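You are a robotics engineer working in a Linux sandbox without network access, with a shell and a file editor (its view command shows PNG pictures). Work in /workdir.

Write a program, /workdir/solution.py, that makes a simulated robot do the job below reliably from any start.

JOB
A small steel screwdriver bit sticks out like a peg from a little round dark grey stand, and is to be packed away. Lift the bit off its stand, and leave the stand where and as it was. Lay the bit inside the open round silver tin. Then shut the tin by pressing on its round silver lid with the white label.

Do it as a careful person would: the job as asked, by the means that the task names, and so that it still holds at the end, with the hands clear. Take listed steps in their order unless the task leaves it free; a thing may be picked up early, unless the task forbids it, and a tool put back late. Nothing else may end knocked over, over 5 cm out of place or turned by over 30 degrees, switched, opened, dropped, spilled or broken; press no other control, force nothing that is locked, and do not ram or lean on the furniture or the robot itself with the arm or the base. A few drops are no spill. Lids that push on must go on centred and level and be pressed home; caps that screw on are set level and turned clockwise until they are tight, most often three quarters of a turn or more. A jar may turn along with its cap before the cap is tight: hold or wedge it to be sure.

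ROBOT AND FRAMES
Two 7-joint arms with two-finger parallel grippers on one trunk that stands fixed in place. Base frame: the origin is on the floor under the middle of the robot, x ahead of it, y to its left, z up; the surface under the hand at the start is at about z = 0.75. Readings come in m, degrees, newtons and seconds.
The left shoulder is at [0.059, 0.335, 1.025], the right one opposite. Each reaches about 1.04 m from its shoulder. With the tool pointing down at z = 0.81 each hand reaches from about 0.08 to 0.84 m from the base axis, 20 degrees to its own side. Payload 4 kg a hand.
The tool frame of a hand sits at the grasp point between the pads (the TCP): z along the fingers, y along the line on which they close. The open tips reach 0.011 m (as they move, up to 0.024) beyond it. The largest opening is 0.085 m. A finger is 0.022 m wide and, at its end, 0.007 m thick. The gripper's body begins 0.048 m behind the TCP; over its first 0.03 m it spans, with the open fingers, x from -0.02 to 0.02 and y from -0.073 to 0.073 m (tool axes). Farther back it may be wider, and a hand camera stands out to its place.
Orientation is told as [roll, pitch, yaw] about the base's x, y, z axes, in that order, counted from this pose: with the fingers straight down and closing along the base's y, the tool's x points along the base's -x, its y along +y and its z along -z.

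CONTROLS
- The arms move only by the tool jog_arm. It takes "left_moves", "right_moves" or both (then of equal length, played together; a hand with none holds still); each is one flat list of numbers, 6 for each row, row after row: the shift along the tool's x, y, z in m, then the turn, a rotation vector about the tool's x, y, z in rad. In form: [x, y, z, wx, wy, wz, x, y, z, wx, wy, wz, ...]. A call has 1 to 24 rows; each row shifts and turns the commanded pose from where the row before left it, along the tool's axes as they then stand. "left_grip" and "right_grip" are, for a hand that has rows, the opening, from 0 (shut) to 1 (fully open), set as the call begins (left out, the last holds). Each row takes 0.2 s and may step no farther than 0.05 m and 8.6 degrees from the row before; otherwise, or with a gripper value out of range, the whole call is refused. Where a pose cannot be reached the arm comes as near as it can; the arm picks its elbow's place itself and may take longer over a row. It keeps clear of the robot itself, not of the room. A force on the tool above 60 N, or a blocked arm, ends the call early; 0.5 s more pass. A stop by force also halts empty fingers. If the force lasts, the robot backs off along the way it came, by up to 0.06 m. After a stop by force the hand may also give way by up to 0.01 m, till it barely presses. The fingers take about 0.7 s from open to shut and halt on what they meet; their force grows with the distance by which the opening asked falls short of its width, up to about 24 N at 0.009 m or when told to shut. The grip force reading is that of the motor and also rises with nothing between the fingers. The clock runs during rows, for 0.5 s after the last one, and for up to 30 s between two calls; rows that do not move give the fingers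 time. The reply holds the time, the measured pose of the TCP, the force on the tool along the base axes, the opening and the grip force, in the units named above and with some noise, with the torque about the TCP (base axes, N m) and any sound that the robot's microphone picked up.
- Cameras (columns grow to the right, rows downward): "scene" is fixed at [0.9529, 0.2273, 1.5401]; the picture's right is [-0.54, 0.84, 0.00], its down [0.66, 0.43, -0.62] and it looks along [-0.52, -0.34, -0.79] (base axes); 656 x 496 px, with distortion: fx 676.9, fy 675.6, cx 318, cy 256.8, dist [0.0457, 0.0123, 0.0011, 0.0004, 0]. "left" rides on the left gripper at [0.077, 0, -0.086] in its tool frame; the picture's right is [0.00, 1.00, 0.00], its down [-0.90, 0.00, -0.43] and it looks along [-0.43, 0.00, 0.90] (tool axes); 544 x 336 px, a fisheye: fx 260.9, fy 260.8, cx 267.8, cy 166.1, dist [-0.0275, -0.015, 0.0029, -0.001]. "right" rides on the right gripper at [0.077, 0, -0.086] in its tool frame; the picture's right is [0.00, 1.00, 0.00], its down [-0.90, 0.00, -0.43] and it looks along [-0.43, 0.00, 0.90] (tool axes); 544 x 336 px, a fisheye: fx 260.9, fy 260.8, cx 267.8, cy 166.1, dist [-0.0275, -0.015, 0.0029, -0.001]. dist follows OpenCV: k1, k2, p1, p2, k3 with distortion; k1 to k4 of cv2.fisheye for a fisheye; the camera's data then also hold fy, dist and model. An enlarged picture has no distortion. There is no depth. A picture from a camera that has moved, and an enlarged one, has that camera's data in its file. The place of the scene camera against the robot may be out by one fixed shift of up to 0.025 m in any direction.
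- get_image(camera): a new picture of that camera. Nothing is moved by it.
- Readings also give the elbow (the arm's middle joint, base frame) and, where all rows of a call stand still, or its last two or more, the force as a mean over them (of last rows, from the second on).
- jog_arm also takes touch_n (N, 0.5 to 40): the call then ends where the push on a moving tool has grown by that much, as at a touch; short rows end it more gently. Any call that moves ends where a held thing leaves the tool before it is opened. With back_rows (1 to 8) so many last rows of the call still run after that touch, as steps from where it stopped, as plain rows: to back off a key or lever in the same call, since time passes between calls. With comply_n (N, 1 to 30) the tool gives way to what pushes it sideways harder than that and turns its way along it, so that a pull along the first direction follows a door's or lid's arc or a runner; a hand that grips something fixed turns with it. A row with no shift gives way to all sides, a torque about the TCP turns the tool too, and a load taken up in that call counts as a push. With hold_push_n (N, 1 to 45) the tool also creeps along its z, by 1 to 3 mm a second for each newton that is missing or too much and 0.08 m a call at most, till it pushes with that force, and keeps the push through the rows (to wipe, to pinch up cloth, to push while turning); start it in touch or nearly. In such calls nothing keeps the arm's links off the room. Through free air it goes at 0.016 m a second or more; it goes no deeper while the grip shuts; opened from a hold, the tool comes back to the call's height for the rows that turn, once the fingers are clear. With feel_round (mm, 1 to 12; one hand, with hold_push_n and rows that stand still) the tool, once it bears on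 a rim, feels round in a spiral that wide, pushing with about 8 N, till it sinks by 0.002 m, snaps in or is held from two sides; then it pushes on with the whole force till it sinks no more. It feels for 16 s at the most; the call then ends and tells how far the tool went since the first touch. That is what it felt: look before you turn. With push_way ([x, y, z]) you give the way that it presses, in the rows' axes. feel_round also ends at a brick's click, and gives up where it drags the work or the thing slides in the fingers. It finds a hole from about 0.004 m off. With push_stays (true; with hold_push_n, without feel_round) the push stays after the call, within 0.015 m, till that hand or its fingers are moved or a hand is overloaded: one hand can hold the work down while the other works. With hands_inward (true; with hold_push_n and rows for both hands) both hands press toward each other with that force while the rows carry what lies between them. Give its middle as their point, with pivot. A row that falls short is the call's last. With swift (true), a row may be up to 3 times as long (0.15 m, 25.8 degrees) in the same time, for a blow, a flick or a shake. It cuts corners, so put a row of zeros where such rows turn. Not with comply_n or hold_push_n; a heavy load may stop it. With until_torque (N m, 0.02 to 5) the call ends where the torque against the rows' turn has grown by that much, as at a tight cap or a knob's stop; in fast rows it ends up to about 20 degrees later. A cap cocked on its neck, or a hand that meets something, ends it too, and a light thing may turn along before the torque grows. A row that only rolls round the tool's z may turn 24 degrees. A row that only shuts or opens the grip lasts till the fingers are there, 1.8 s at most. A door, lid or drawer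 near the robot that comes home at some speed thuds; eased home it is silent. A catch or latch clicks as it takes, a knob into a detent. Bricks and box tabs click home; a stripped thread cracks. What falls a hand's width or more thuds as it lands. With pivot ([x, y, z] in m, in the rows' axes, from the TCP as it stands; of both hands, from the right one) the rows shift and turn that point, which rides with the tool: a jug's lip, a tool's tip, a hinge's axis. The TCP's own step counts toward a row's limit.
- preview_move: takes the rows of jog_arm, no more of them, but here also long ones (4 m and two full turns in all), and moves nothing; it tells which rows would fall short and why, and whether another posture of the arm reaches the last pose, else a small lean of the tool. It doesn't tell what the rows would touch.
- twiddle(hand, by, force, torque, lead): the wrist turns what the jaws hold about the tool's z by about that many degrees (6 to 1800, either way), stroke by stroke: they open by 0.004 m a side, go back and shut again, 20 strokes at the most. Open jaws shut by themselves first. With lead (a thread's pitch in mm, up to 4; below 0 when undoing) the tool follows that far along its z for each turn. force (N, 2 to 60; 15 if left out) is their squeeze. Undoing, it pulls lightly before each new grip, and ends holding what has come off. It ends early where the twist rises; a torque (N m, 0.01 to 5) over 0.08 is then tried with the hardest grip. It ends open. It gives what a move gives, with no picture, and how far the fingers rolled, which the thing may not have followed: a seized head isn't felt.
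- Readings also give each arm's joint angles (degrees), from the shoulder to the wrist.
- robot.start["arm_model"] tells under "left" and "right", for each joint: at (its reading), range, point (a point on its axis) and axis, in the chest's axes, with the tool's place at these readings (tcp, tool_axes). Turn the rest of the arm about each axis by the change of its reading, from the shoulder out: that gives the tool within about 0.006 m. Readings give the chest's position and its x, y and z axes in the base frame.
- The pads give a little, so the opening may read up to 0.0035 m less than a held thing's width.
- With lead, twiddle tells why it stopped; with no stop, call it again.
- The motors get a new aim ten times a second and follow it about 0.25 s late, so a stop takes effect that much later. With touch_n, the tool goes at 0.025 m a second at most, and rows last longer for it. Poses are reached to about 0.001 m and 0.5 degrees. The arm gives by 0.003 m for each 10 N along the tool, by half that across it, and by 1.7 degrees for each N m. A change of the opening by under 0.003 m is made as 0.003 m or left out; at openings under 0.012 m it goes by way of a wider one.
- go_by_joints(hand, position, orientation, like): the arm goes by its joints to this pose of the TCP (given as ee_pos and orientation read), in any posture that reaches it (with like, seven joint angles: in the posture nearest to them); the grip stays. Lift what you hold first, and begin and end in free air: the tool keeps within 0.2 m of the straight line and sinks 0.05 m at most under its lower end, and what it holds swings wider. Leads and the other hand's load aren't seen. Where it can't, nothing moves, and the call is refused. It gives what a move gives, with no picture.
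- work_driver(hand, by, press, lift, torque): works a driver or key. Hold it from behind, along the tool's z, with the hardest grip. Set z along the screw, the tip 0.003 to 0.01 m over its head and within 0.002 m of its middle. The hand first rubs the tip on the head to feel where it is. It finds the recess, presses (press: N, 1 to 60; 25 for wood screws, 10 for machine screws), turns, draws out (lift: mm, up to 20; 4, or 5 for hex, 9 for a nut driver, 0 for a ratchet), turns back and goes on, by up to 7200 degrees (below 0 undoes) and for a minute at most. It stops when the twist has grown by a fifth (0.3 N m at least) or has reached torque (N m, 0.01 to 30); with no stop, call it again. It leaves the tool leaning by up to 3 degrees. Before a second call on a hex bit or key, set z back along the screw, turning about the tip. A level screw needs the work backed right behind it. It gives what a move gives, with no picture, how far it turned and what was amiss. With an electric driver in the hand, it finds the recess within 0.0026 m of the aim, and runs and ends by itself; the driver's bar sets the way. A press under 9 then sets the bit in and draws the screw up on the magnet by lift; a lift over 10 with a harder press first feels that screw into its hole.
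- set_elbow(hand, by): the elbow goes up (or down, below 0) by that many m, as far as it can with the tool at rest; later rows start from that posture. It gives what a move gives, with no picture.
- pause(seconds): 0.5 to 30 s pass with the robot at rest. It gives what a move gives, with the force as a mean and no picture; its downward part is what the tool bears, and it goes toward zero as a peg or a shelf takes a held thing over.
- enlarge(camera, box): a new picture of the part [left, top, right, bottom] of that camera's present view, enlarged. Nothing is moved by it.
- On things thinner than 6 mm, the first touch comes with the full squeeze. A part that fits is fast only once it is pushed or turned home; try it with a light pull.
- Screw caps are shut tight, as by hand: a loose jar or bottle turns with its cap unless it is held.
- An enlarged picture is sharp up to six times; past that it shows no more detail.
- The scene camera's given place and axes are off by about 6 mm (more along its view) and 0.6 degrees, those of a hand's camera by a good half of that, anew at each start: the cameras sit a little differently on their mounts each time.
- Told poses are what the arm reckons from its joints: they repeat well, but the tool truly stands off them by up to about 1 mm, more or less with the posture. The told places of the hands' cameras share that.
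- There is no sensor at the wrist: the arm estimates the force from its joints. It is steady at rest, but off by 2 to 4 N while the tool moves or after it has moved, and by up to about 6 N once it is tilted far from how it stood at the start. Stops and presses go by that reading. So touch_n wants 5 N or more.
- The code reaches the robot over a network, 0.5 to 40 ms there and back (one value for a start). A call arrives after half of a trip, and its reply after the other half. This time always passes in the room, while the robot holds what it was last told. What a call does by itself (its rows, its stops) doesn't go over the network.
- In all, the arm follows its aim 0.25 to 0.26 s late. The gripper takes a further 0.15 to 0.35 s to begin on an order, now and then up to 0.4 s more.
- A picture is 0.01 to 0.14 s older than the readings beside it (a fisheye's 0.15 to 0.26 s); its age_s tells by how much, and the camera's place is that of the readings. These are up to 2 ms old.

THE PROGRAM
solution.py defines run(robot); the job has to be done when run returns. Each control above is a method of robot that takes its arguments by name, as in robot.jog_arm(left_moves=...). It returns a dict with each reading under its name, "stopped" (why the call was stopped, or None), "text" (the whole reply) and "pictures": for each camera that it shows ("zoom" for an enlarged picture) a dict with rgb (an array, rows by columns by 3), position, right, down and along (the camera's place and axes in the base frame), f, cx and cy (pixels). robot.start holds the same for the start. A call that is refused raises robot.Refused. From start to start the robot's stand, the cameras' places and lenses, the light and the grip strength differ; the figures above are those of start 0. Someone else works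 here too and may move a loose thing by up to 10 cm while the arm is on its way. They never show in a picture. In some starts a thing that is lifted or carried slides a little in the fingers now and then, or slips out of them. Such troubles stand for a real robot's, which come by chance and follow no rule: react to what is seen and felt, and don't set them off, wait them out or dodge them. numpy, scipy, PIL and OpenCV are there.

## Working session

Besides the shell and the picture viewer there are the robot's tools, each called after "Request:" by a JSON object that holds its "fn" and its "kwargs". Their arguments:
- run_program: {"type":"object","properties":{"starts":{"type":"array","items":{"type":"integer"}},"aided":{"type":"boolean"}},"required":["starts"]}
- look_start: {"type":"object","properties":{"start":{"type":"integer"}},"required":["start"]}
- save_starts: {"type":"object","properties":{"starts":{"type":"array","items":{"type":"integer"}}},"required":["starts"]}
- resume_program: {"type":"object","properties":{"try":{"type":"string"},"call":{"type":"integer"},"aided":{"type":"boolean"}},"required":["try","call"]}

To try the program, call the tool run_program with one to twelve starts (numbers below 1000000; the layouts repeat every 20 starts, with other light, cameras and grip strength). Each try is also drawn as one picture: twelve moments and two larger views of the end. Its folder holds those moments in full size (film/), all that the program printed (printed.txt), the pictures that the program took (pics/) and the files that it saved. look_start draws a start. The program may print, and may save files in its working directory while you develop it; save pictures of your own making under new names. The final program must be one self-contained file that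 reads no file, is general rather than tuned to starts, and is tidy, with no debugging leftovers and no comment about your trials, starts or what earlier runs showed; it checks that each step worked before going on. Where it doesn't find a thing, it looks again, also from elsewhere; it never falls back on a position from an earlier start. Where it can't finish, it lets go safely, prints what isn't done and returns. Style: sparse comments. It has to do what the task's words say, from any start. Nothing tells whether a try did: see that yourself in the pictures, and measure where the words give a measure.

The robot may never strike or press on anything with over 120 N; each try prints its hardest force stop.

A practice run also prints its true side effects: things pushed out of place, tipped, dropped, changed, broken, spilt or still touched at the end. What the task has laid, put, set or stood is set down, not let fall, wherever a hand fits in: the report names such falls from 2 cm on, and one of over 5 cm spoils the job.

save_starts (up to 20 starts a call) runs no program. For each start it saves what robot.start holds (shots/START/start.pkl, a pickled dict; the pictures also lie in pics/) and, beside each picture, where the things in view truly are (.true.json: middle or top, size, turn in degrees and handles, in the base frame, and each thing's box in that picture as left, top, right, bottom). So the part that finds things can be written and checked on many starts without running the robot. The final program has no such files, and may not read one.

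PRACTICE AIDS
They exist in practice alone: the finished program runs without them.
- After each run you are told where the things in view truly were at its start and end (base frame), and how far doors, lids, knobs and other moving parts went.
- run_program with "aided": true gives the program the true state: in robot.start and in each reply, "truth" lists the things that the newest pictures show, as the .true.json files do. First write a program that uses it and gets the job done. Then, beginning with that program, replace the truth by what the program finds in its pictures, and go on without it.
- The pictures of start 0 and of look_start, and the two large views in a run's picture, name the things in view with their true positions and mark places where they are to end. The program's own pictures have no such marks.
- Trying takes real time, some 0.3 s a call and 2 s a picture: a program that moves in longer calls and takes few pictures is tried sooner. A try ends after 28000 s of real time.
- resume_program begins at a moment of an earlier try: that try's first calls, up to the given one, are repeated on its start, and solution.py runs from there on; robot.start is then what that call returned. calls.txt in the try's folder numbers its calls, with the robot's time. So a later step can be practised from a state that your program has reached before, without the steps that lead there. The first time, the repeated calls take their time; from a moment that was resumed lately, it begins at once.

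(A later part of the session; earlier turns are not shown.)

Request:
{"fn": "run_program", "kwargs": {"starts": [20,21,22,23,24,25,26,27,28,29,30,31], "aided": true}}

```text
start 20: the program ran to its end; ended at 148 s after 138 calls; force stops 0; side effects: none; picture: runs/010_start20/film.png
truly, at the start (base frame, m): bit stand middle [0.775, -0.15, 0.758], turned -90.0 degrees; spares tin middle [0.58, 0.02, 0.761], turned -90.0 degrees; tin lid middle [0.54, 0.13, 0.754], turned -90.0 degrees; lens cap middle [0.733, 0.267, 0.822], turned -78.0 degrees; focus ring middle [0.742, 0.269, 0.822], turned to 20.0 degrees (shut 0.0, open 120.0); tilt foot middle [0.776, 0.344, 0.857], turned -78.0 degrees; precision screwdriver middle [0.59, 0.084, 0.757], turned 83.0 degrees; video lead plug middle [0.72, -0.321, 0.755], turned 0.0 degrees; rubber foot middle [0.83, 0.255, 0.868], turned -78.0 degrees; cross-head screwdriver middle [0.404, -0.5, 0.761], turned -90.0 degrees
truly, at the end (base frame, m): bit stand middle [0.776, -0.151, 0.758], turned -90.0 degrees; spares tin middle [0.58, 0.021, 0.761], turned -90.0 degrees; tin lid middle [0.58, 0.021, 0.77], turned -71.0 degrees; precision screwdriver middle [0.59, 0.084, 0.757], turned 83.0 degrees; flat bit middle [0.525, 0.084, 0.755], turned 83.0 degrees; cross-head screwdriver middle [0.404, -0.5, 0.761], turned -90.0 degrees; lens cap middle [0.733, 0.267, 0.822], turned -78.0 degrees; video lead plug middle [0.72, -0.321, 0.755], turned 0.0 degrees; focus ring middle [0.742, 0.269, 0.822], turned to 20.0 degrees (shut 0.0, open 120.0); mounting screw middle [0.843, -0.091, 0.758], turned 49.0 degrees; mounting screw middle [0.851, -0.072, 0.758], turned -86.0 degrees; mounting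 screw middle [0.869, -0.08, 0.758], turned -130.0 degrees; mounting screw middle [0.86, -0.101, 0.758], turned -21.0 degrees; outer pliers handle middle [0.879, 0.085, 0.756], turned to -0.0 degrees (shut 0.0, open 172.0); screw dish middle [0.865, -0.095, 0.756], turned -86.0 degrees; inner pliers handle middle [0.885, 0.098, 0.756], turned to -0.0 degrees (shut 0.0, open 172.0)
truly, parts that move: focus ring turns from 0 (shut) to 120 (open) degrees: 20 at the start, 20 to 20 on the way, 20 at the end; outer pliers handle turns from 0 (shut) to 172 (open) degrees: -0 at the start, -0 to -0 on the way, -0 at the end; inner pliers handle turns from 0 (shut) to 172 (open) degrees: -0 at the start, -0 to -0 on the way, -0 at the end; pliers jaw turns from 0 (shut) to 25 (open) degrees: 0 at the start, 0 to 0 on the way, 0 at the end
go [ 0.7702 -0.1555  0.8179] right 81.6 [0.7, 2.6, -1.3] 0.0026 ['heard: pop'] None
go [0.5798 0.0204 0.7899] left 143.8 [-2.2, 1.7, 12.1] 0.0129 ['heard: snap'] None

start 21: the program ran to its end; ended at 145 s after 139 calls; force stops 0; side effects: none; picture: runs/010_start21/film.png
truly, at the start (base frame, m): bit stand middle [0.875, -0.15, 0.758], turned -90.0 degrees; cross bit middle [0.875, -0.15, 0.771], turned -90.0 degrees; spares tin middle [0.68, 0.02, 0.761], turned -90.0 degrees; tin lid middle [0.64, 0.13, 0.754], turned -90.0 degrees; flat bit middle [0.625, 0.084, 0.755], turned 83.0 degrees; cross-head screwdriver middle [0.504, -0.5, 0.761], turned -90.0 degrees; precision screwdriver middle [0.69, 0.084, 0.757], turned 83.0 degrees; lens cap middle [0.833, 0.267, 0.822], turned -78.0 degrees; video lead plug middle [0.82, -0.321, 0.755], turned 0.0 degrees; focus ring middle [0.842, 0.269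, 0.822], turned to 20.0 degrees (shut 0.0, open 120.0)
truly, at the end (base frame, m): bit stand middle [0.875, -0.151, 0.758], turned -90.0 degrees; spares tin middle [0.681, 0.02, 0.761], turned -90.0 degrees; tin lid middle [0.681, 0.02, 0.77], turned -67.0 degrees; precision screwdriver middle [0.69, 0.084, 0.757], turned 83.0 degrees; flat bit middle [0.625, 0.084, 0.755], turned 83.0 degrees; cross-head screwdriver middle [0.504, -0.5, 0.761], turned -90.0 degrees; lens cap middle [0.833, 0.267, 0.822], turned -78.0 degrees; focus ring middle [0.842, 0.269, 0.822], turned to 20.0 degrees (shut 0.0, open 120.0); mounting screw middle [0.943, -0.091, 0.758], turned 49.0 degrees; mounting screw middle [0.951, -0.072, 0.758], turned -86.0 degrees; mounting screw middle [0.969, -0.08, 0.758], turned -130.0 degrees; mounting screw middle [0.96, -0.101, 0.758], turned -21.0 degrees; outer pliers handle middle [0.979, 0.085, 0.756], turned to -0.0 degrees (shut 0.0, open 172.0); screw dish middle [0.965, -0.095, 0.756], turned -86.0 degrees; inner pliers handle middle [0.985, 0.098, 0.756], turned to -0.0 degrees (shut 0.0, open 172.0); rubber foot middle [0.93, 0.255, 0.868], turned -78.0 degrees
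truly, parts that move: focus ring turns from 0 (shut) to 120 (open) degrees: 20 at the start, 20 to 20 on the way, 20 at the end; outer pliers handle turns from 0 (shut) to 172 (open) degrees: -0 at the start, -0 to -0 on the way, -0 at the end; inner pliers handle turns from 0 (shut) to 172 (open) degrees: -0 at the start, -0 to -0 on the way, -0 at the end; pliers jaw turns from 0 (shut) to 25 (open) degrees: 0 at the start, 0 to 0 on the way, 0 at the end
go [ 0.8705 -0.1558  0.8179] right 80.2 [0.8, 3.1, -1.0] 0.0029 ['heard: pop'] None
go [0.6797 0.0203 0.7899] left 141.2 [-4.0, 1.0, 10.1] 0.0128 ['heard: snap'] None

start 22: the program ran to its end; ended at 142 s after 138 calls; force stops 0; side effects: none; picture: runs/010_start22/film.png
truly, at the start (base frame, m): bit stand middle [0.825, -0.1, 0.758], turned -90.0 degrees; spares tin middle [0.63, 0.07, 0.761], turned -90.0 degrees; tin lid middle [0.59, 0.18, 0.754], turned -90.0 degrees; precision screwdriver middle [0.64, 0.134, 0.757], turned 83.0 degrees; lens cap middle [0.783, 0.317, 0.822], turned -78.0 degrees; video lead plug middle [0.77, -0.271, 0.755], turned 0.0 degrees; focus ring middle [0.792, 0.319, 0.822], turned to 20.0 degrees (shut 0.0, open 120.0); cross-head screwdriver middle [0.454, -0.45, 0.761], turned -90.0 degrees; tilt foot middle [0.826, 0.394, 0.857], turned -78.0 degrees
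truly, at the end (base frame, m): bit stand middle [0.824, -0.101, 0.758], turned -90.0 degrees; spares tin middle [0.629, 0.072, 0.761], turned -90.0 degrees; tin lid middle [0.629, 0.072, 0.77], turned -65.0 degrees; precision screwdriver middle [0.64, 0.134, 0.757], turned 83.0 degrees; flat bit middle [0.575, 0.134, 0.755], turned 83.0 degrees; cross-head screwdriver middle [0.454, -0.45, 0.761], turned -90.0 degrees; lens cap middle [0.783, 0.317, 0.822], turned -78.0 degrees; focus ring middle [0.792, 0.319, 0.822], turned to 20.0 degrees (shut 0.0, open 120.0); mounting screw middle [0.893, -0.041, 0.758], turned 49.0 degrees; mounting screw middle [0.901, -0.022, 0.758], turned -86.0 degrees; mounting screw middle [0.919, -0.03, 0.758], turned -130.0 degrees; mounting screw middle [0.91, -0.051, 0.758], turned -21.0 degrees; outer pliers handle middle [0.929, 0.135, 0.756], turned to -0.0 degrees (shut 0.0, open 172.0); screw dish middle [0.915, -0.045, 0.756], turned -86.0 degrees; inner pliers handle middle [0.935, 0.148, 0.756], turned to -0.0 degrees (shut 0.0, open 172.0); video lead plug middle [0.77, -0.271, 0.755], turned 0.0 degrees
truly, parts that move: focus ring turns from 0 (shut) to 120 (open) degrees: 20 at the start, 20 to 20 on the way, 20 at the end; outer pliers handle turns from 0 (shut) to 172 (open) degrees: -0 at the start, -0 to -0 on the way, -0 at the end; inner pliers handle turns from 0 (shut) to 172 (open) degrees: -0 at the start, -0 to -0 on the way, -0 at the end; pliers jaw turns from 0 (shut) to 25 (open) degrees: 0 at the start, 0 to 0 on the way, 0 at the end; first bracket arm slides from -46 (shut) to 24 (open) mm: -0 at the start, -0 to -0 on the way, -0 at the end
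go [ 0.8206 -0.1059  0.8179] right 78.5 [0.1, -0.7, -0.1] 0.0027 ['heard: pop'] None
go [0.6287 0.0723 0.7899] left 138.4 [-3.0, 1.1, 14.5] 0.0128 ['heard: snap'] None

start 23: the program ran to its end; ended at 144 s after 138 calls; force stops 0; side effects: none; picture: runs/010_start23/film.png
truly, at the start (base frame, m): bit stand middle [0.775, -0.15, 0.758], turned -90.0 degrees; cross bit middle [0.775, -0.15, 0.771], turned -90.0 degrees; spares tin middle [0.58, 0.02, 0.761], turned -90.0 degrees; tin lid middle [0.54, 0.13, 0.754], turned -90.0 degrees; video lead plug middle [0.72, -0.321, 0.755], turned 0.0 degrees; flat bit middle [0.525, 0.084, 0.755], turned 83.0 degrees; precision screwdriver middle [0.59, 0.084, 0.757], turned 83.0 degrees; cross-head screwdriver middle [0.404, -0.5, 0.761], turned -90.0 degrees; lens cap middle [0.733, 0.267, 0.822], turned -78.0 degrees; focus ring middle [0.742, 0.269, 0.822], turned to 20.0 degrees (shut 0.0, open 120.0); mounting screw middle [0.843, -0.091, 0.758], turned 49.0 degrees
truly, at the end (base frame, m): bit stand middle [0.775, -0.15, 0.758], turned -90.0 degrees; spares tin middle [0.581, 0.019, 0.761], turned -91.0 degrees; tin lid middle [0.581, 0.019, 0.77], turned -69.0 degrees; precision screwdriver middle [0.59, 0.084, 0.757], turned 83.0 degrees; flat bit middle [0.525, 0.084, 0.755], turned 83.0 degrees; cross-head screwdriver middle [0.404, -0.5, 0.761], turned -90.0 degrees; lens cap middle [0.733, 0.267, 0.822], turned -78.0 degrees; video lead plug middle [0.72, -0.321, 0.755], turned 0.0 degrees; focus ring middle [0.742, 0.269, 0.822], turned to 20.0 degrees (shut 0.0, open 120.0); mounting screw middle [0.843, -0.091, 0.758], turned 49.0 degrees; mounting screw middle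 [0.851, -0.072, 0.758], turned -86.0 degrees; mounting screw middle [0.869, -0.08, 0.758], turned -130.0 degrees; mounting screw middle [0.86, -0.101, 0.758], turned -21.0 degrees; outer pliers handle middle [0.879, 0.085, 0.756], turned to -0.0 degrees (shut 0.0, open 172.0); screw dish middle [0.865, -0.095, 0.756], turned -86.0 degrees; inner pliers handle middle [0.885, 0.098, 0.756], turned to -0.0 degrees (shut 0.0, open 172.0)
truly, parts that move: focus ring turns from 0 (shut) to 120 (open) degrees: 20 at the start, 20 to 20 on the way, 20 at the end; outer pliers handle turns from 0 (shut) to 172 (open) degrees: -0 at the start, -0 to -0 on the way, -0 at the end; inner pliers handle turns from 0 (shut) to 172 (open) degrees: -0 at the start, -0 to -0 on the way, -0 at the end; pliers jaw turns from 0 (shut) to 25 (open) degrees: 0 at the start, 0 to 0 on the way, 0 at the end
go [ 0.7702 -0.1555  0.8179] right 80.9 [-1.8, 0.6, -0.8] 0.0029 ['heard: pop'] None
go [0.5798 0.0204 0.7939] left 140.5 [-3.1, -0.3, 10.1] 0.0127 ['heard: snap'] None
   MOVED shut cross bit [0.59  0.026 0.754] [0.594 0.026 0.754] 90 94.0
   MOVED shut tin lid [0.581 0.02  0.774] [0.581 0.019 0.77 ] 0 -69.0

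start 24: the program ran to its end; ended at 152 s after 140 calls; force stops 0; side effects: none; picture: runs/010_start24/film.png
truly, at the start (base frame, m): bit stand middle [0.875, -0.15, 0.758], turned -90.0 degrees; cross bit middle [0.875, -0.15, 0.771], turned -90.0 degrees; spares tin middle [0.68, 0.02, 0.761], turned -90.0 degrees; tin lid middle [0.64, 0.13, 0.754], turned -90.0 degrees; flat bit middle [0.625, 0.084, 0.755], turned 83.0 degrees; precision screwdriver middle [0.69, 0.084, 0.757], turned 83.0 degrees; lens cap middle [0.833, 0.267, 0.822], turned -78.0 degrees; focus ring middle [0.842, 0.269, 0.822], turned to 20.0 degrees (shut 0.0, open 120.0); tilt foot middle [0.876, 0.344, 0.857], turned -77.0 degrees
truly, at the end (base frame, m): bit stand middle [0.875, -0.151, 0.758], turned -90.0 degrees; cross bit middle [0.794, -0.05, 0.752], turned -7.0 degrees; spares tin middle [0.68, 0.022, 0.761], turned -90.0 degrees; tin lid middle [0.68, 0.022, 0.77], turned -67.0 degrees; precision screwdriver middle [0.69, 0.084, 0.757], turned 83.0 degrees; flat bit middle [0.625, 0.084, 0.755], turned 83.0 degrees; cross-head screwdriver middle [0.504, -0.5, 0.761], turned -90.0 degrees; lens cap middle [0.833, 0.267, 0.822], turned -78.0 degrees; focus ring middle [0.842, 0.269, 0.822], turned to 20.0 degrees (shut 0.0, open 120.0); mounting screw middle [0.943, -0.091, 0.758], turned 49.0 degrees; mounting screw middle [0.951, -0.072, 0.758], turned -86.0 degrees; mounting screw middle [0.969, -0.08, 0.758], turned -130.0 degrees; outer pliers handle middle [0.979, 0.085, 0.756], turned to -0.0 degrees (shut 0.0, open 172.0); mounting screw middle [0.96, -0.1, 0.758], turned -21.0 degrees; screw dish middle [0.965, -0.095, 0.756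], turned -86.0 degrees; inner pliers handle middle [0.985, 0.098, 0.756], turned to -0.0 degrees (shut 0.0, open 172.0)
truly, parts that move: focus ring turns from 0 (shut) to 120 (open) degrees: 20 at the start, 20 to 20 on the way, 20 at the end; outer pliers handle turns from 0 (shut) to 172 (open) degrees: -0 at the start, -0 to -0 on the way, -0 at the end; inner pliers handle turns from 0 (shut) to 172 (open) degrees: -0 at the start, -0 to -0 on the way, -0 at the end; pliers jaw turns from 0 (shut) to 25 (open) degrees: 0 at the start, 0 to 0 on the way, 0 at the end
go [ 0.8705 -0.1558  0.8179] right 82.9 [-1.8, -1.1, 0.3] 0.0027 ['heard: pop'] None
go [ 0.7666 -0.06    0.8167] right 92.0 [-0.3, 0.6, -0.3] 0.0 [] stopped in row 9 (right hand): the held thing left the tool; the commanded pose is now the measured one
go [0.6797 0.0223 0.7859] left 147.5 [-5.0, 3.3, 19.9] 0.0132 ['heard: snap'] None

start 25: the program ran to its end; ended at 147 s after 140 calls; force stops 0; side effects: none; picture: runs/010_start25/film.png
truly, at the start (base frame, m): bit stand middle [0.825, -0.1, 0.758], turned -90.0 degrees; cross bit middle [0.825, -0.1, 0.771], turned -90.0 degrees; spares tin middle [0.63, 0.07, 0.761], turned -90.0 degrees; tin lid middle [0.59, 0.18, 0.754], turned -90.0 degrees; precision screwdriver middle [0.64, 0.134, 0.757], turned 83.0 degrees; lens cap middle [0.783, 0.317, 0.822], turned -78.0 degrees; focus ring middle [0.792, 0.319, 0.822], turned to 20.0 degrees (shut 0.0, open 120.0); tilt foot middle [0.826, 0.394, 0.857], turned -78.0 degrees; cross-head screwdriver middle [0.454, -0.45, 0.761], turned -90.0 degrees; rubber foot middle [0.88, 0.305, 0.868], turned -78.0 degrees
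truly, at the end (base frame, m): bit stand middle [0.825, -0.1, 0.758], turned -90.0 degrees; cross bit middle [0.77, -0.046, 0.752], turned 113.0 degrees; spares tin middle [0.629, 0.071, 0.761], turned -90.0 degrees; tin lid middle [0.629, 0.071, 0.77], turned -65.0 degrees; precision screwdriver middle [0.64, 0.134, 0.757], turned 83.0 degrees; flat bit middle [0.575, 0.134, 0.755], turned 83.0 degrees; cross-head screwdriver middle [0.454, -0.45, 0.761], turned -90.0 degrees; lens cap middle [0.783, 0.317, 0.822], turned -78.0 degrees; focus ring middle [0.792, 0.319, 0.822], turned to 20.0 degrees (shut 0.0, open 120.0); mounting screw middle [0.893, -0.041, 0.758], turned 49.0 degrees; mounting screw middle [0.901, -0.022, 0.758], turned -86.0 degrees; mounting screw middle [0.919, -0.03, 0.758], turned -130.0 degrees; outer pliers handle middle [0.929, 0.135, 0.756], turned to -0.0 degrees (shut 0.0, open 172.0); mounting screw middle [0.91, -0.051, 0.758], turned -21.0 degrees; screw dish middle [0.915, -0.045, 0.756], turned -86.0 degrees; inner pliers handle middle [0.935, 0.148, 0.756], turned to -0.0 degrees (shut 0.0, open 172.0)
truly, parts that move: focus ring turns from 0 (shut) to 120 (open) degrees: 20 at the start, 20 to 20 on the way, 20 at the end; outer pliers handle turns from 0 (shut) to 172 (open) degrees: -0 at the start, -0 to -0 on the way, -0 at the end; inner pliers handle turns from 0 (shut) to 172 (open) degrees: -0 at the start, -0 to -0 on the way, -0 at the end; top desk pedestal drawer slides from 0 (shut) to 455 (open) mm: 0 at the start, 0 to 0 on the way, 0 at the end; first bracket arm slides from -46 (shut) to 24 (open) mm: -0 at the start, -0 to -0 on the way, -0 at the end; pliers jaw turns from 0 (shut) to 25 (open) degrees: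 0 at the start, 0 to 0 on the way, 0 at the end
go [ 0.8206 -0.1059  0.8179] right 80.8 [0.7, -0.8, -0.5] 0.0027 ['heard: pop'] None
go [ 0.7162 -0.0111  0.8167] right 89.7 [1.6, -1.5, 1.0] 0.0 [] stopped in row 9 (right hand): the held thing left the tool; the commanded pose is now the measured one
go [0.6287 0.0713 0.7859] left 142.9 [-5.1, 0.4, 19.9] 0.0132 ['heard: snap'] None

start 26: the program ran to its end; ended at 147 s after 138 calls; force stops 0; side effects: none; picture: runs/010_start26/film.png
truly, at the start (base frame, m): bit stand middle [0.775, -0.15, 0.758], turned -90.0 degrees; cross bit middle [0.775, -0.15, 0.771], turned -90.0 degrees; spares tin middle [0.58, 0.02, 0.761], turned -90.0 degrees; tin lid middle [0.54, 0.13, 0.754], turned -90.0 degrees; video lead plug middle [0.72, -0.32, 0.755], turned 0.0 degrees; precision screwdriver middle [0.59, 0.084, 0.757], turned 83.0 degrees; cross-head screwdriver middle [0.404, -0.5, 0.761], turned -90.0 degrees; lens cap middle [0.733, 0.267, 0.822], turned -78.0 degrees; focus ring middle [0.742, 0.269, 0.822], turned to 20.0 degrees (shut 0.0, open 120.0); mounting screw middle [0.843, -0.091, 0.758], turned 49.0 degrees; mounting screw middle [0.851, -0.072, 0.758], turned -86.0 degrees; mounting screw middle [0.86, -0.1, 0.758], turned -21.0 degrees; screw dish middle [0.865, -0.095, 0.756], turned -86.0 degrees; tilt foot middle [0.776, 0.344, 0.857], turned -77.0 degrees; mounting screw middle [0.869, -0.08, 0.758], turned -130.0 degrees
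truly, at the end (base frame, m): bit stand middle [0.774, -0.151, 0.758], turned -90.0 degrees; cross bit middle [0.687, -0.088, 0.752], turned 172.0 degrees; spares tin middle [0.58, 0.021, 0.761], turned -90.0 degrees; tin lid middle [0.58, 0.021, 0.77], turned -71.0 degrees; precision screwdriver middle [0.59, 0.084, 0.757], turned 83.0 degrees; flat bit middle [0.525, 0.084, 0.755], turned 83.0 degrees; cross-head screwdriver middle [0.404, -0.5, 0.761], turned -90.0 degrees; lens cap middle [0.733, 0.267, 0.822], turned -78.0 degrees; video lead plug middle [0.72, -0.32, 0.755], turned 0.0 degrees; focus ring middle [0.742, 0.269, 0.822], turned to 20.0 degrees (shut 0.0, open 120.0); mounting screw middle [0.843, -0.091, 0.758], turned 49.0 degrees; mounting screw middle [0.851, -0.072, 0.758], turned -86.0 degrees; mounting screw middle [0.869, -0.08, 0.758], turned -130.0 degrees; mounting screw middle [0.86, -0.1, 0.758], turned -21.0 degrees; outer pliers handle middle [0.879, 0.085, 0.756], turned to -0.0 degrees (shut 0.0, open 172.0); screw dish middle [0.865, -0.095, 0.756], turned -86.0 degrees
truly, parts that move: focus ring turns from 0 (shut) to 120 (open) degrees: 20 at the start, 20 to 20 on the way, 20 at the end; outer pliers handle turns from 0 (shut) to 172 (open) degrees: -0 at the start, -0 to -0 on the way, -0 at the end; inner pliers handle turns from 0 (shut) to 172 (open) degrees: -0 at the start, -0 to -0 on the way, -0 at the end; pliers jaw turns from 0 (shut) to 25 (open) degrees: 0 at the start, 0 to 0 on the way, 0 at the end
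go [ 0.7702 -0.1555  0.8179] right 81.5 [2.1, -1.6, -1.9] 0.0027 ['heard: pop'] None
go [ 0.6663 -0.0609  0.8167] right 91.5 [1.9, -0.7, 1.5] 0.0 [] stopped in row 10 (right hand): the held thing left the tool; the commanded pose is now the measured one
go [0.5798 0.0204 0.7939] left 142.9 [-2.9, -0.2, 11.1] 0.0125 ['heard: snap'] None

start 27: the program ran to its end; ended at 144 s after 139 calls; force stops 0; side effects: none; picture: runs/010_start27/film.png
truly, at the start (base frame, m): bit stand middle [0.875, -0.15, 0.758], turned -90.0 degrees; spares tin middle [0.68, 0.02, 0.761], turned -90.0 degrees; tin lid middle [0.64, 0.13, 0.754], turned -90.0 degrees; precision screwdriver middle [0.69, 0.084, 0.757], turned 83.0 degrees; lens cap middle [0.833, 0.267, 0.822], turned -78.0 degrees; cross-head screwdriver middle [0.504, -0.5, 0.761], turned -90.0 degrees; focus ring middle [0.842, 0.269, 0.822], turned to 20.0 degrees (shut 0.0, open 120.0)
truly, at the end (base frame, m): bit stand middle [0.875, -0.15, 0.758], turned -90.0 degrees; spares tin middle [0.68, 0.021, 0.761], turned -90.0 degrees; tin lid middle [0.68, 0.021, 0.77], turned -67.0 degrees; precision screwdriver middle [0.69, 0.084, 0.757], turned 83.0 degrees; flat bit middle [0.625, 0.084, 0.755], turned 83.0 degrees; cross-head screwdriver middle [0.504, -0.5, 0.761], turned -90.0 degrees; lens cap middle [0.833, 0.267, 0.822], turned -78.0 degrees; focus ring middle [0.842, 0.269, 0.822], turned to 20.0 degrees (shut 0.0, open 120.0); mounting screw middle [0.943, -0.091, 0.758], turned 49.0 degrees; mounting screw middle [0.951, -0.072, 0.758], turned -86.0 degrees; mounting screw middle [0.969, -0.08, 0.758], turned -130.0 degrees; outer pliers handle middle [0.979,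 0.085, 0.756], turned to -0.0 degrees (shut 0.0, open 172.0); mounting screw middle [0.96, -0.101, 0.758], turned -21.0 degrees; screw dish middle [0.965, -0.095, 0.756], turned -86.0 degrees; inner pliers handle middle [0.985, 0.098, 0.756], turned to -0.0 degrees (shut 0.0, open 172.0); rubber foot middle [0.93, 0.255, 0.868], turned -78.0 degrees
truly, parts that move: focus ring turns from 0 (shut) to 120 (open) degrees: 20 at the start, 20 to 20 on the way, 20 at the end; outer pliers handle turns from 0 (shut) to 172 (open) degrees: -0 at the start, -0 to -0 on the way, -0 at the end; inner pliers handle turns from 0 (shut) to 172 (open) degrees: -0 at the start, -0 to -0 on the way, -0 at the end; pliers jaw turns from 0 (shut) to 25 (open) degrees: 0 at the start, 0 to 0 on the way, 0 at the end; first bracket arm slides from -46 (shut) to 24 (open) mm: -0 at the start, -0 to -0 on the way, -0 at the end
go [ 0.8705 -0.1558  0.8179] right 80.1 [0.7, -0.2, -0.7] 0.0029 ['heard: pop'] None
go [0.6797 0.0223 0.7899] left 139.9 [-3.6, -1.1, 11.2] 0.0125 ['heard: snap'] None

start 28: the program ran to its end; ended at 142 s after 139 calls; force stops 0; side effects: none; picture: runs/010_start28/film.png
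truly, at the start (base frame, m): bit stand middle [0.825, -0.1, 0.758], turned -90.0 degrees; spares tin middle [0.63, 0.07, 0.761], turned -90.0 degrees; tin lid middle [0.59, 0.18, 0.754], turned -90.0 degrees; lens cap middle [0.783, 0.317, 0.822], turned -78.0 degrees; focus ring middle [0.792, 0.319, 0.822], turned to 20.0 degrees (shut 0.0, open 120.0); precision screwdriver middle [0.64, 0.134, 0.757], turned 83.0 degrees; tilt foot middle [0.826, 0.394, 0.857], turned -78.0 degrees; rubber foot middle [0.88, 0.305, 0.868], turned -78.0 degrees; cross-head screwdriver middle [0.454, -0.45, 0.761], turned -90.0 degrees; video lead plug middle [0.77, -0.271, 0.755], turned 0.0 degrees; projector middle [0.917, 0.43, 0.81], turned -78.0 degrees
truly, at the end (base frame, m): bit stand middle [0.825, -0.101, 0.758], turned -90.0 degrees; spares tin middle [0.631, 0.07, 0.761], turned -92.0 degrees; tin lid middle [0.631, 0.07, 0.77], turned -67.0 degrees; precision screwdriver middle [0.64, 0.134, 0.757], turned 83.0 degrees; flat bit middle [0.575, 0.134, 0.755], turned 83.0 degrees; cross-head screwdriver middle [0.454, -0.45, 0.761], turned -90.0 degrees; lens cap middle [0.783, 0.317, 0.822], turned -78.0 degrees; focus ring middle [0.792, 0.319, 0.822], turned to 20.0 degrees (shut 0.0, open 120.0); mounting screw middle [0.893, -0.041, 0.758], turned 49.0 degrees; mounting screw middle [0.901, -0.022, 0.758], turned -86.0 degrees; mounting screw middle [0.919, -0.03, 0.758], turned -130.0 degrees; mounting screw middle [0.91, -0.051, 0.758], turned -21.0 degrees; outer pliers handle middle [0.929, 0.135, 0.756], turned to -0.0 degrees (shut 0.0, open 172.0); screw dish middle [0.915, -0.045, 0.756], turned -86.0 degrees; inner pliers handle middle [0.935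, 0.148, 0.756], turned to -0.0 degrees (shut 0.0, open 172.0); video lead plug middle [0.77, -0.271, 0.755], turned 0.0 degrees
truly, parts that move: focus ring turns from 0 (shut) to 120 (open) degrees: 20 at the start, 20 to 20 on the way, 20 at the end; outer pliers handle turns from 0 (shut) to 172 (open) degrees: -0 at the start, -0 to -0 on the way, -0 at the end; inner pliers handle turns from 0 (shut) to 172 (open) degrees: -0 at the start, -0 to -0 on the way, -0 at the end; pliers jaw turns from 0 (shut) to 25 (open) degrees: 0 at the start, 0 to 0 on the way, 0 at the end
go [ 0.8206 -0.1059  0.8179] right 77.1 [0.8, 2.3, 1.5] 0.0027 ['heard: pop'] None
   MOVED put2 cross bit [0.64  0.073 0.754] [0.644 0.065 0.754] 90 99.0
go [0.6307 0.0693 0.7859] left 137.7 [-5.6, 2.5, 15.8] 0.0132 ['heard: snap'] None

start 29: the program ran to its end; ended at 143 s after 139 calls; force stops 0; side effects: none; picture: runs/010_start29/film.png
truly, at the start (base frame, m): bit stand middle [0.775, -0.15, 0.758], turned -90.0 degrees; cross bit middle [0.775, -0.15, 0.771], turned -90.0 degrees; spares tin middle [0.58, 0.02, 0.761], turned -90.0 degrees; tin lid middle [0.54, 0.13, 0.754], turned -90.0 degrees; precision screwdriver middle [0.59, 0.084, 0.757], turned 83.0 degrees; lens cap middle [0.733, 0.267, 0.822], turned -78.0 degrees; focus ring middle [0.742, 0.269, 0.822], turned to 20.0 degrees (shut 0.0, open 120.0); tilt foot middle [0.776, 0.344, 0.857], turned -78.0 degrees; rubber foot middle [0.83, 0.255, 0.868], turned -78.0 degrees; video lead plug middle [0.72, -0.321, 0.755], turned 0.0 degrees; cross-head screwdriver middle [0.404, -0.5, 0.761], turned -90.0 degrees; projector middle [0.867, 0.38, 0.81], turned -78.0 degrees
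truly, at the end (base frame, m): bit stand middle [0.774, -0.151, 0.758], turned -90.0 degrees; spares tin middle [0.581, 0.02, 0.761], turned -90.0 degrees; tin lid middle [0.581, 0.02, 0.77], turned -72.0 degrees; precision screwdriver middle [0.59, 0.084, 0.757], turned 83.0 degrees; flat bit middle [0.525, 0.084, 0.755], turned 83.0 degrees; cross-head screwdriver middle [0.404, -0.5, 0.761], turned -90.0 degrees; lens cap middle [0.733, 0.267, 0.822], turned -78.0 degrees; video lead plug middle [0.72, -0.321, 0.755], turned 0.0 degrees; focus ring middle [0.742, 0.269, 0.822], turned to 20.0 degrees (shut 0.0, open 120.0); mounting screw middle [0.843, -0.091, 0.758], turned 49.0 degrees; mounting screw middle [0.851, -0.072, 0.758], turned -86.0 degrees; mounting screw middle [0.869, -0.08, 0.758], turned -130.0 degrees; mounting screw middle [0.86, -0.101, 0.758], turned -21.0 degrees; outer pliers handle middle [0.879, 0.085, 0.756], turned to -0.0 degrees (shut 0.0, open 172.0); screw dish middle [0.865, -0.095, 0.756], turned -86.0 degrees; inner pliers handle middle [0.885, 0.098, 0.756], turned to -0.0 degrees (shut 0.0, open 172.0)
truly, parts that move: focus ring turns from 0 (shut) to 120 (open) degrees: 20 at the start, 20 to 20 on the way, 20 at the end; outer pliers handle turns from 0 (shut) to 172 (open) degrees: -0 at the start, -0 to -0 on the way, -0 at the end; inner pliers handle turns from 0 (shut) to 172 (open) degrees: -0 at the start, -0 to -0 on the way, -0 at the end; pliers jaw turns from 0 (shut) to 25 (open) degrees: 0 at the start, 0 to 0 on the way, 0 at the end
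go [ 0.7702 -0.1555  0.8179] right 79.6 [-0.6, -0.2, 0.7] 0.0029 ['heard: pop'] None
   MOVED put3 tin lid [0.581 0.021 0.775] [0.581 0.02  0.771] 0 -72.0
go [0.5808 0.0214 0.7899] left 138.9 [-2.1, 1.6, 12.6] 0.0131 ['heard: snap'] None

start 30: the program ran to its end; ended at 145 s after 140 calls; force stops 0; side effects: none; picture: runs/010_start30/film.png
truly, at the start (base frame, m): bit stand middle [0.875, -0.15, 0.758], turned -90.0 degrees; cross bit middle [0.875, -0.15, 0.771], turned -90.0 degrees; spares tin middle [0.68, 0.02, 0.761], turned -90.0 degrees; tin lid middle [0.64, 0.13, 0.754], turned -90.0 degrees; flat bit middle [0.625, 0.084, 0.755], turned 83.0 degrees; cross-head screwdriver middle [0.504, -0.5, 0.761], turned -90.0 degrees; precision screwdriver middle [0.69, 0.084, 0.757], turned 83.0 degrees; lens cap middle [0.833, 0.267, 0.822], turned -78.0 degrees; video lead plug middle [0.82, -0.321, 0.755], turned 0.0 degrees; focus ring middle [0.842, 0.269, 0.822], turned to 20.0 degrees (shut 0.0, open 120.0); tilt foot middle [0.876, 0.344, 0.857], turned -78.0 degrees
truly, at the end (base frame, m): bit stand middle [0.875, -0.151, 0.758], turned -90.0 degrees; cross bit middle [0.82, -0.102, 0.763], turned -83.0 degrees; spares tin middle [0.681, 0.02, 0.761], turned -93.0 degrees; tin lid middle [0.681, 0.02, 0.77], turned -69.0 degrees; precision screwdriver middle [0.69, 0.084, 0.757], turned 83.0 degrees; flat bit middle [0.625, 0.084, 0.755], turned 83.0 degrees; cross-head screwdriver middle [0.504, -0.5, 0.761], turned -90.0 degrees; lens cap middle [0.833, 0.267, 0.822], turned -78.0 degrees; focus ring middle [0.842, 0.269, 0.822], turned to 20.0 degrees (shut 0.0, open 120.0); mounting screw middle [0.943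, -0.091, 0.758], turned 49.0 degrees; mounting screw middle [0.951, -0.072, 0.758], turned -86.0 degrees; mounting screw middle [0.969, -0.08, 0.758], turned -130.0 degrees; mounting screw middle [0.96, -0.101, 0.758], turned -21.0 degrees; outer pliers handle middle [0.979, 0.085, 0.756], turned to -0.0 degrees (shut 0.0, open 172.0); screw dish middle [0.965, -0.095, 0.756], turned -86.0 degrees; inner pliers handle middle [0.985, 0.098, 0.756], turned to -0.0 degrees (shut 0.0, open 172.0)
truly, parts that move: focus ring turns from 0 (shut) to 120 (open) degrees: 20 at the start, 20 to 20 on the way, 20 at the end; outer pliers handle turns from 0 (shut) to 172 (open) degrees: -0 at the start, -0 to -0 on the way, -0 at the end; inner pliers handle turns from 0 (shut) to 172 (open) degrees: -0 at the start, -0 to -0 on the way, -0 at the end; pliers jaw turns from 0 (shut) to 25 (open) degrees: 0 at the start, 0 to 0 on the way, 0 at the end
go [ 0.8705 -0.1558  0.8179] right 80.4 [-0.1, -2.5, -1.7] 0.0029 ['heard: pop'] None
go [ 0.7666 -0.06    0.8167] right 89.1 [-0.9, -2.2, 0.1] 0.0 [] stopped in row 9 (right hand): the held thing left the tool; the commanded pose is now the measured one
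go [0.677  0.0164 0.7855] left 126.3 [0.9, 0.9, 1.3] 0.058 [] stopped in row 1 (left hand): the held thing left the tool; the commanded pose is now the measured one
go [0.6817 0.0193 0.7819] left 140.5 [-2.9, 2.0, 23.2] 0.0132 ['heard: snap'] None
   MOVED shut tin lid [0.685 0.02  0.774] [0.681 0.02  0.77 ] 0 -69.0

start 31: the program ran to its end; ended at 155 s after 143 calls; force stops 0; side effects: none; picture: runs/010_start31/film.png
truly, at the start (base frame, m): bit stand middle [0.825, -0.1, 0.758], turned -90.0 degrees; cross bit middle [0.825, -0.1, 0.771], turned -90.0 degrees; spares tin middle [0.63, 0.07, 0.761], turned -90.0 degrees; tin lid middle [0.59, 0.18, 0.754], turned -90.0 degrees; precision screwdriver middle [0.64, 0.134, 0.757], turned 83.0 degrees; cross-head screwdriver middle [0.454, -0.45, 0.761], turned -90.0 degrees
truly, at the end (base frame, m): bit stand middle [0.825, -0.1, 0.758], turned -90.0 degrees; spares tin middle [0.622, 0.072, 0.761], turned -92.0 degrees; tin lid middle [0.625, 0.07, 0.774], turned -64.0 degrees; precision screwdriver middle [0.64, 0.134, 0.757], turned 83.0 degrees; flat bit middle [0.575, 0.134, 0.755], turned 83.0 degrees; cross-head screwdriver middle [0.454, -0.45, 0.761], turned -90.0 degrees; lens cap middle [0.783, 0.317, 0.822], turned -78.0 degrees; focus ring middle [0.792, 0.319, 0.822], turned to 20.0 degrees (shut 0.0, open 120.0); mounting screw middle [0.893, -0.041, 0.758], turned 49.0 degrees; mounting screw middle [0.901, -0.022, 0.758], turned -86.0 degrees; mounting screw middle [0.919, -0.03, 0.758], turned -130.0 degrees; outer pliers handle middle [0.929, 0.135, 0.756], turned to -0.0 degrees (shut 0.0, open 172.0); mounting screw middle [0.91, -0.05, 0.758],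 turned -21.0 degrees; screw dish middle [0.915, -0.045, 0.756], turned -86.0 degrees; inner pliers handle middle [0.935, 0.148, 0.756], turned to -0.0 degrees (shut 0.0, open 172.0); video lead plug middle [0.77, -0.27, 0.755], turned 0.0 degrees
truly, parts that move: focus ring turns from 0 (shut) to 120 (open) degrees: 20 at the start, 20 to 20 on the way, 20 at the end; outer pliers handle turns from 0 (shut) to 172 (open) degrees: -0 at the start, -0 to -0 on the way, -0 at the end; inner pliers handle turns from 0 (shut) to 172 (open) degrees: -0 at the start, -0 to -0 on the way, -0 at the end; pliers jaw turns from 0 (shut) to 25 (open) degrees: 0 at the start, 0 to 0 on the way, 0 at the end; first bracket arm slides from -46 (shut) to 24 (open) mm: -0 at the start, -0 to -0 on the way, -0 at the end
go [ 0.8206 -0.1059  0.8179] right 82.6 [-0.9, 0.5, -0.8] 0.0029 ['heard: pop'] None
go [0.6297 0.0713 0.8119] left 152.6 [-0.7, 0.3, -0.4] 0.0125 [] stopped in row 9 (left hand): the held thing left the tool; the commanded pose is now the measured one
   MOVED shut cross bit [0.64  0.072 0.754] [0.632 0.072 0.754] 90 -18.0
   MOVED shut spares tin [0.63  0.071 0.761] [0.622 0.072 0.761] 0 -92.0
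   MOVED shut tin lid [0.633 0.07  0.774] [0.625 0.07  0.774] 8 -64.0
```

```bash
cd /workdir && for s in 30 31; do echo == $s; sed -e 's/ q \[[^]]*\]//' runs/010_start$s/say.txt | tail -n 36 | cut -c1-170; done; echo; sed -e 's/ q \[[^]]*\]//' runs/010_start24/say.txt | sed -n 24,34p | cut -c1-200
```

```text
== 30
grip right 100.5 [0.6687, 0.0192, 0.7787] [0.2, -25.3, 7.5] F [0.4, 0.4, 2.7] gap 0.0127 0.4 None [] []
go [0.6688 0.0185 0.8176] right 102.1 [0.6692, 0.0184, 0.8174] [0.2, -25.2, 7.5] F [-0.6, -0.7, 0.2] gap 0.0127 0.1 None [] []
go [0.6512 0.0053 0.8304] right 104.7 [0.6512, 0.0049, 0.8307] [25.0, 0.0, -62.4] F [0.3, -1.7, 1.3] gap 0.0852 0.0 None [] []
   TRUE cross bit [0.82, -0.102, 0.763] -83.0 0 [0.75, 0.776]
   TRUE spares tin [0.68, 0.018, 0.761] -90.0 0 [0.75, 0.772]
   TRUE bit stand [0.875, -0.151, 0.758] -90.0 0 [0.75, 0.766]
go [ 0.5  -0.3   0.95] right 108.5 [0.499, -0.3002, 0.9492] [25.0, 0.0, -62.3] F [0.0, -1.3, -0.4] gap 0.0852 0.2 None [] []
go [0.6403 0.1288 0.8515] left 111.1 [0.6408, 0.1295, 0.8525] [-0.1, 25.0, 104.7] F [0.9, 0.3, 1.1] gap 0.0848 0.1 None [] []
go [0.6403 0.1288 0.7915] left 113.4 [0.6401, 0.1294, 0.7915] [0.0, 25.0, 104.7] F [1.2, 0.5, 0.6] gap 0.0848 0.1 None [] []
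go [0.6403 0.1288 0.7715] left 116.2 [0.6401, 0.1292, 0.7724] [0.1, 25.0, 104.7] F [0.0, -0.1, 1.9] gap 0.0848 0.1 None [] []
grip left 117.6 [0.6401, 0.1293, 0.7727] [0.1, 25.0, 104.7] F [0.5, -0.1, 2.2] gap 0.0688 32.0 None [] []
go [0.6403 0.1288 0.8015] left 120.4 [0.6401, 0.1293, 0.8024] [0.1, 25.0, 104.7] F [1.3, 0.4, -0.4] gap 0.0688 32.3 None [] []
go [0.6347 0.0761 0.8015] left 121.8 [0.6343, 0.077, 0.8019] [0.1, 24.9, 127.9] F [1.8, 0.6, -0.5] gap 0.0688 32.0 None [] []
   MOVED put0 tin lid [0.64  0.13  0.754] [0.634 0.077 0.784] 0 -67.0
go [0.6808 0.017  0.7975] left 124.8 [0.6797, 0.0174, 0.797] [0.2, 24.9, 127.8] F [1.2, 1.1, 1.1] gap 0.0688 31.9 None [] []
   MOVED put1 tin lid [0.634 0.077 0.784] [0.685 0.019 0.774] 6 -71.0
   TRUE tin lid [0.685, 0.019, 0.774] -71.0 6 [0.767, 0.782]
   TRUE spares tin [0.682, 0.018, 0.761] -91.0 0 [0.75, 0.772]
go [0.677  0.0164 0.7855] left 126.3 [0.68, 0.0174, 0.7976] [0.2, 24.9, 127.8] F [0.9, 0.9, 1.3] gap 0.058 0.0 stopped in row 1 (left hand): the held thing left the tool;
   TRUE tin lid [0.685, 0.02, 0.774] -71.0 7 [0.766, 0.782]
   TRUE spares tin [0.682, 0.019, 0.761] -91.0 0 [0.75, 0.772]
grip left 129.2 [0.6799, 0.0174, 0.7976] [0.2, 24.9, 127.8] F [0.9, 0.9, 1.3] gap 0.0848 0.0 None [] []
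go [0.677  0.0164 0.8375] left 130.1 [0.6767, 0.0163, 0.8374] [0.1, 24.9, 127.8] F [1.2, 0.1, -0.1] gap 0.0848 0.0 None [] []
   TRUE tin lid [0.685, 0.02, 0.774] -71.0 7 [0.766, 0.782]
   TRUE spares tin [0.682, 0.019, 0.761] -91.0 0 [0.75, 0.772]
grip left 133.4 [0.6767, 0.0165, 0.8372] [0.2, 24.9, 127.8] F [1.2, 0.0, 0.5] gap 0.0127 0.1 None [] []
go [0.6817 0.0193 0.8079] left 134.2 [0.6816, 0.0196, 0.8076] [0.2, 24.9, 127.8] F [2.1, -0.2, -0.1] gap 0.0127 0.1 None [] []
go [0.6817 0.0193 0.7979] left 136.0 [0.6825, 0.0189, 0.8054] [0.2, 25.2, 127.8] F [-0.9, 1.8, 10.5] gap 0.0127 0.1 None [] []
go [0.6817 0.0193 0.7939] left 137.1 [0.6826, 0.0188, 0.8051] [0.3, 25.4, 127.7] F [-2.9, 2.0, 15.4] gap 0.0132 1.1 None [] []
go [0.6817 0.0193 0.7899] left 138.2 [0.6826, 0.0186, 0.8049] [0.1, 25.6, 128.0] F [-4.7, 2.8, 20.1] gap 0.0132 1.7 None [] []
go [0.6817 0.0193 0.7859] left 139.4 [0.6831, 0.0176, 0.8046] [0.1, 25.7, 128.0] F [-5.6, 3.5, 24.7] gap 0.0137 2.1 None [] []
go [0.6817 0.0193 0.7819] left 140.5 [0.6839, 0.0175, 0.7998] [-0.3, 25.9, 127.9] F [-2.9, 2.0, 23.2] gap 0.0132 0.5 None [] ['heard: snap']
go [0.6817 0.0193 0.8119] left 142.5 [0.6817, 0.02, 0.8122] [-0.1, 25.0, 128.1] F [1.8, 0.1, 0.6] gap 0.0127 0.0 None [] []
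go [0.6817 0.0193 0.8619] left 143.9 [0.6814, 0.0196, 0.8617] [-0.1, 25.2, 128.1] F [0.7, 0.4, 0.8] gap 0.0848 0.0 None [] []
   TRUE tin lid [0.681, 0.02, 0.77] -69.0 0 [0.766, 0.774]
   TRUE spares tin [0.681, 0.02, 0.761] -93.0 0 [0.75, 0.772]
== 31
   MOVED laid cross bit [0.641 0.072 0.793] [0.639 0.073 0.754] 90 3.0
   TRUE cross bit [0.639, 0.073, 0.754] 3.0 90 [0.752, 0.756]
   TRUE spares tin [0.63, 0.072, 0.761] -90.0 0 [0.75, 0.772]
   TRUE bit stand [0.825, -0.1, 0.758] -90.0 0 [0.75, 0.766]
go [ 0.5  -0.3   0.95] right 111.1 [0.5002, -0.3009, 0.9513] [25.2, -0.2, -56.4] F [0.3, 1.6, 0.0] gap 0.0847 0.2 None [] []
go [0.5903 0.1788 0.8515] left 113.0 [0.5914, 0.179, 0.8532] [-0.3, 25.2, 104.6] F [-0.9, 0.5, -0.8] gap 0.0847 0.0 None [] []
go [0.5903 0.1788 0.7915] left 115.3 [0.591, 0.1786, 0.7917] [-0.2, 25.1, 104.7] F [-1.0, -0.7, -1.1] gap 0.0847 0.0 None [] []
go [0.5903 0.1788 0.7715] left 118.2 [0.5907, 0.1789, 0.7726] [-0.3, 25.1, 104.7] F [-0.4, -0.4, 0.0] gap 0.0847 0.0 None [] []
grip left 120.0 [0.5917, 0.179, 0.7751] [0.2, 24.7, 104.9] F [0.4, 0.5, 4.8] gap 0.0664 26.4 None [] []
go [0.5903 0.1788 0.8015] left 122.8 [0.5907, 0.179, 0.8026] [0.0, 24.7, 104.9] F [0.0, -1.1, -1.7] gap 0.0664 25.8 None [] []
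go [0.5824 0.1282 0.8015] left 124.2 [0.5829, 0.1284, 0.8023] [-0.5, 25.0, 130.0] F [0.6, -1.3, -0.7] gap 0.0664 26.1 None [] []
   MOVED put0 tin lid [0.592 0.179 0.754] [0.584 0.128 0.782] 1 -63.0
go [0.6308 0.071  0.7975] left 127.0 [0.6309, 0.0711, 0.7978] [-0.4, 24.9, 129.9] F [-0.6, 0.1, -0.8] gap 0.0664 25.8 None [] []
   MOVED put1 tin lid [0.584 0.128 0.782] [0.632 0.071 0.778] 1 -63.0
   TRUE tin lid [0.632, 0.071, 0.778] -63.0 1 [0.773, 0.782]
   TRUE spares tin [0.63, 0.072, 0.761] -90.0 0 [0.75, 0.772]
go [0.629  0.072  0.7855] left 131.3 [0.6315, 0.0705, 0.7961] [0.1, 25.4, 130.1] F [-1.8, 1.1, 14.0] gap 0.0664 26.0 None [] []
   TRUE tin lid [0.633, 0.07, 0.776] -63.0 1 [0.771, 0.78]
   TRUE spares tin [0.63, 0.071, 0.761] -90.0 1 [0.749, 0.773]
grip left 134.4 [0.6318, 0.0704, 0.7956] [0.2, 25.5, 130.2] F [1.6, -1.5, 0.5] gap 0.0853 0.1 None [] []
go [0.629  0.072  0.8375] left 135.4 [0.6285, 0.0718, 0.8372] [-0.3, 24.9, 130.0] F [-0.1, -1.0, -0.3] gap 0.0853 0.1 None [] []
   TRUE tin lid [0.633, 0.07, 0.774] -63.0 8 [0.763, 0.784]
   TRUE spares tin [0.63, 0.071, 0.761] -90.0 0 [0.75, 0.772]
grip left 138.6 [0.6288, 0.0714, 0.8376] [-0.3, 24.9, 130.0] F [0.1, -0.9, 0.3] gap 0.0133 0.1 None [] []
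go [0.6297 0.0713 0.8079] left 139.4 [0.6302, 0.0701, 0.8091] [-0.3, 24.9, 130.0] F [1.0, 0.0, -0.9] gap 0.0133 0.0 None [] []
go [0.6297 0.0713 0.7979] left 141.1 [0.6307, 0.0703, 0.803] [-0.3, 25.2, 130.0] F [0.0, -0.3, 4.9] gap 0.0133 0.4 None [] []
go [0.6297 0.0713 0.7939] left 142.2 [0.6314, 0.0701, 0.8027] [-0.3, 25.3, 130.0] F [-1.7, 0.3, 9.0] gap 0.0133 0.1 None [] []
go [0.6297 0.0713 0.7899] left 143.4 [0.6318, 0.0698, 0.8026] [-0.3, 25.5, 130.0] F [-1.9, 0.9, 14.3] gap 0.0133 0.8 None [] []
go [0.6297 0.0713 0.7859] left 144.5 [0.6324, 0.0695, 0.8023] [-0.3, 25.8, 130.0] F [-2.4, 0.8, 19.3] gap 0.0136 0.9 None [] []
go [0.6297 0.0713 0.7819] left 146.4 [0.6348, 0.0684, 0.8015] [-0.4, 26.1, 130.0] F [-2.1, -0.2, 23.1] gap 0.0151 4.2 None [] []
go [0.6297 0.0713 0.7769] left 148.4 [0.6371, 0.0675, 0.8004] [-1.2, 26.6, 129.8] F [1.2, -2.0, 25.4] gap 0.0159 0.0 None [] []
go [0.6297 0.0713 0.7719] left 150.5 [0.6398, 0.069, 0.7998] [-1.6, 26.8, 129.9] F [1.8, 0.6, 32.5] gap 0.0133 4.9 None [] []
go [0.6297 0.0713 0.8119] left 152.6 [0.63, 0.0714, 0.8096] [-0.1, 24.9, 130.3] F [-0.7, 0.3, -0.4] gap 0.0125 0.1 stopped in row 9 (left hand): the held thing left the t
go [0.6297 0.0713 0.8619] left 154.0 [0.6295, 0.0713, 0.8621] [-0.1, 25.1, 130.3] F [0.2, 0.3, -1.0] gap 0.0847 0.1 None [] []
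   TRUE tin lid [0.625, 0.07, 0.774] -64.0 8 [0.763, 0.784]
   TRUE spares tin [0.622, 0.072, 0.761] -92.0 0 [0.75, 0.772]

go [ 0.8705 -0.1558  0.7999] right 78.0 [0.87, -0.1554, 0.8007] [-0.1, 39.9, -127.8] F [-0.5, 0.6, 1.4] gap 0.0137 0.1 None [] []
grip right 79.2 [0.8711, -0.1551, 0.8007] [-0.1, 39.9, -127.8] F [-1.1, -0.3, 1.9] gap 0.0027 32.3 None [] []
go [ 0.8705 -0.1558  0.8049] right 80.9 [0.8709, -0.1552, 0.8054] [-0.1, 39.9, -127.8] F [-0.7, -1.0, -0.8] gap 0.0027 33.0 None [] []
go [ 0.8705 -0.1558  0.8179] right 82.9 [0.8707, -0.1554, 0.8186] [-0.1, 39.9, -127.8] F [-1.8, -1.1, 0.3] gap 0.0027 32.4 None [] ['heard: pop']
grip left 84.6 [0.8632, -0.1389, 0.7731] [-0.2, 63.0, 135.1] F [-1.5, -0.4, 0.9] gap 0.0447 0.1 None [] []
go [ 0.8254 -0.1009  0.8099] left 86.6 [0.8257, -0.1018, 0.8112] [-0.3, 63.1, 135.0] F [0.2, 0.3, 0.9] gap 0.0447 0.1 None [] []
   MOVED stand3 cross bit [ 0.875 -0.151  0.771] [ 0.875 -0.151  0.789] 1 -91.0
go [0.7242 0.0794 0.9125] left 89.5 [0.7244, 0.0786, 0.9135] [-0.4, 63.0, 135.0] F [-0.2, 1.7, 1.8] gap 0.0447 0.1 None [] []
go [ 0.7666 -0.06    0.8167] right 92.0 [0.7672, -0.0591, 0.8171] [28.2, -0.1, -62.3] F [-0.3, 0.6, -0.3] gap 0.0 30.5 stopped in row 9 (right hand): the held thing left the tool; the commanded pose i
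go [0.6291 0.0131 0.8126] right 94.6 [0.6295, 0.0121, 0.8125] [-0.3, -25.1, 7.9] F [-1.8, -1.0, 1.9] gap 0.0 31.0 None [] []
   MOVED lay0 cross bit [ 0.875 -0.151  0.789] [ 0.794 -0.05   0.752] 90 -7.0
```

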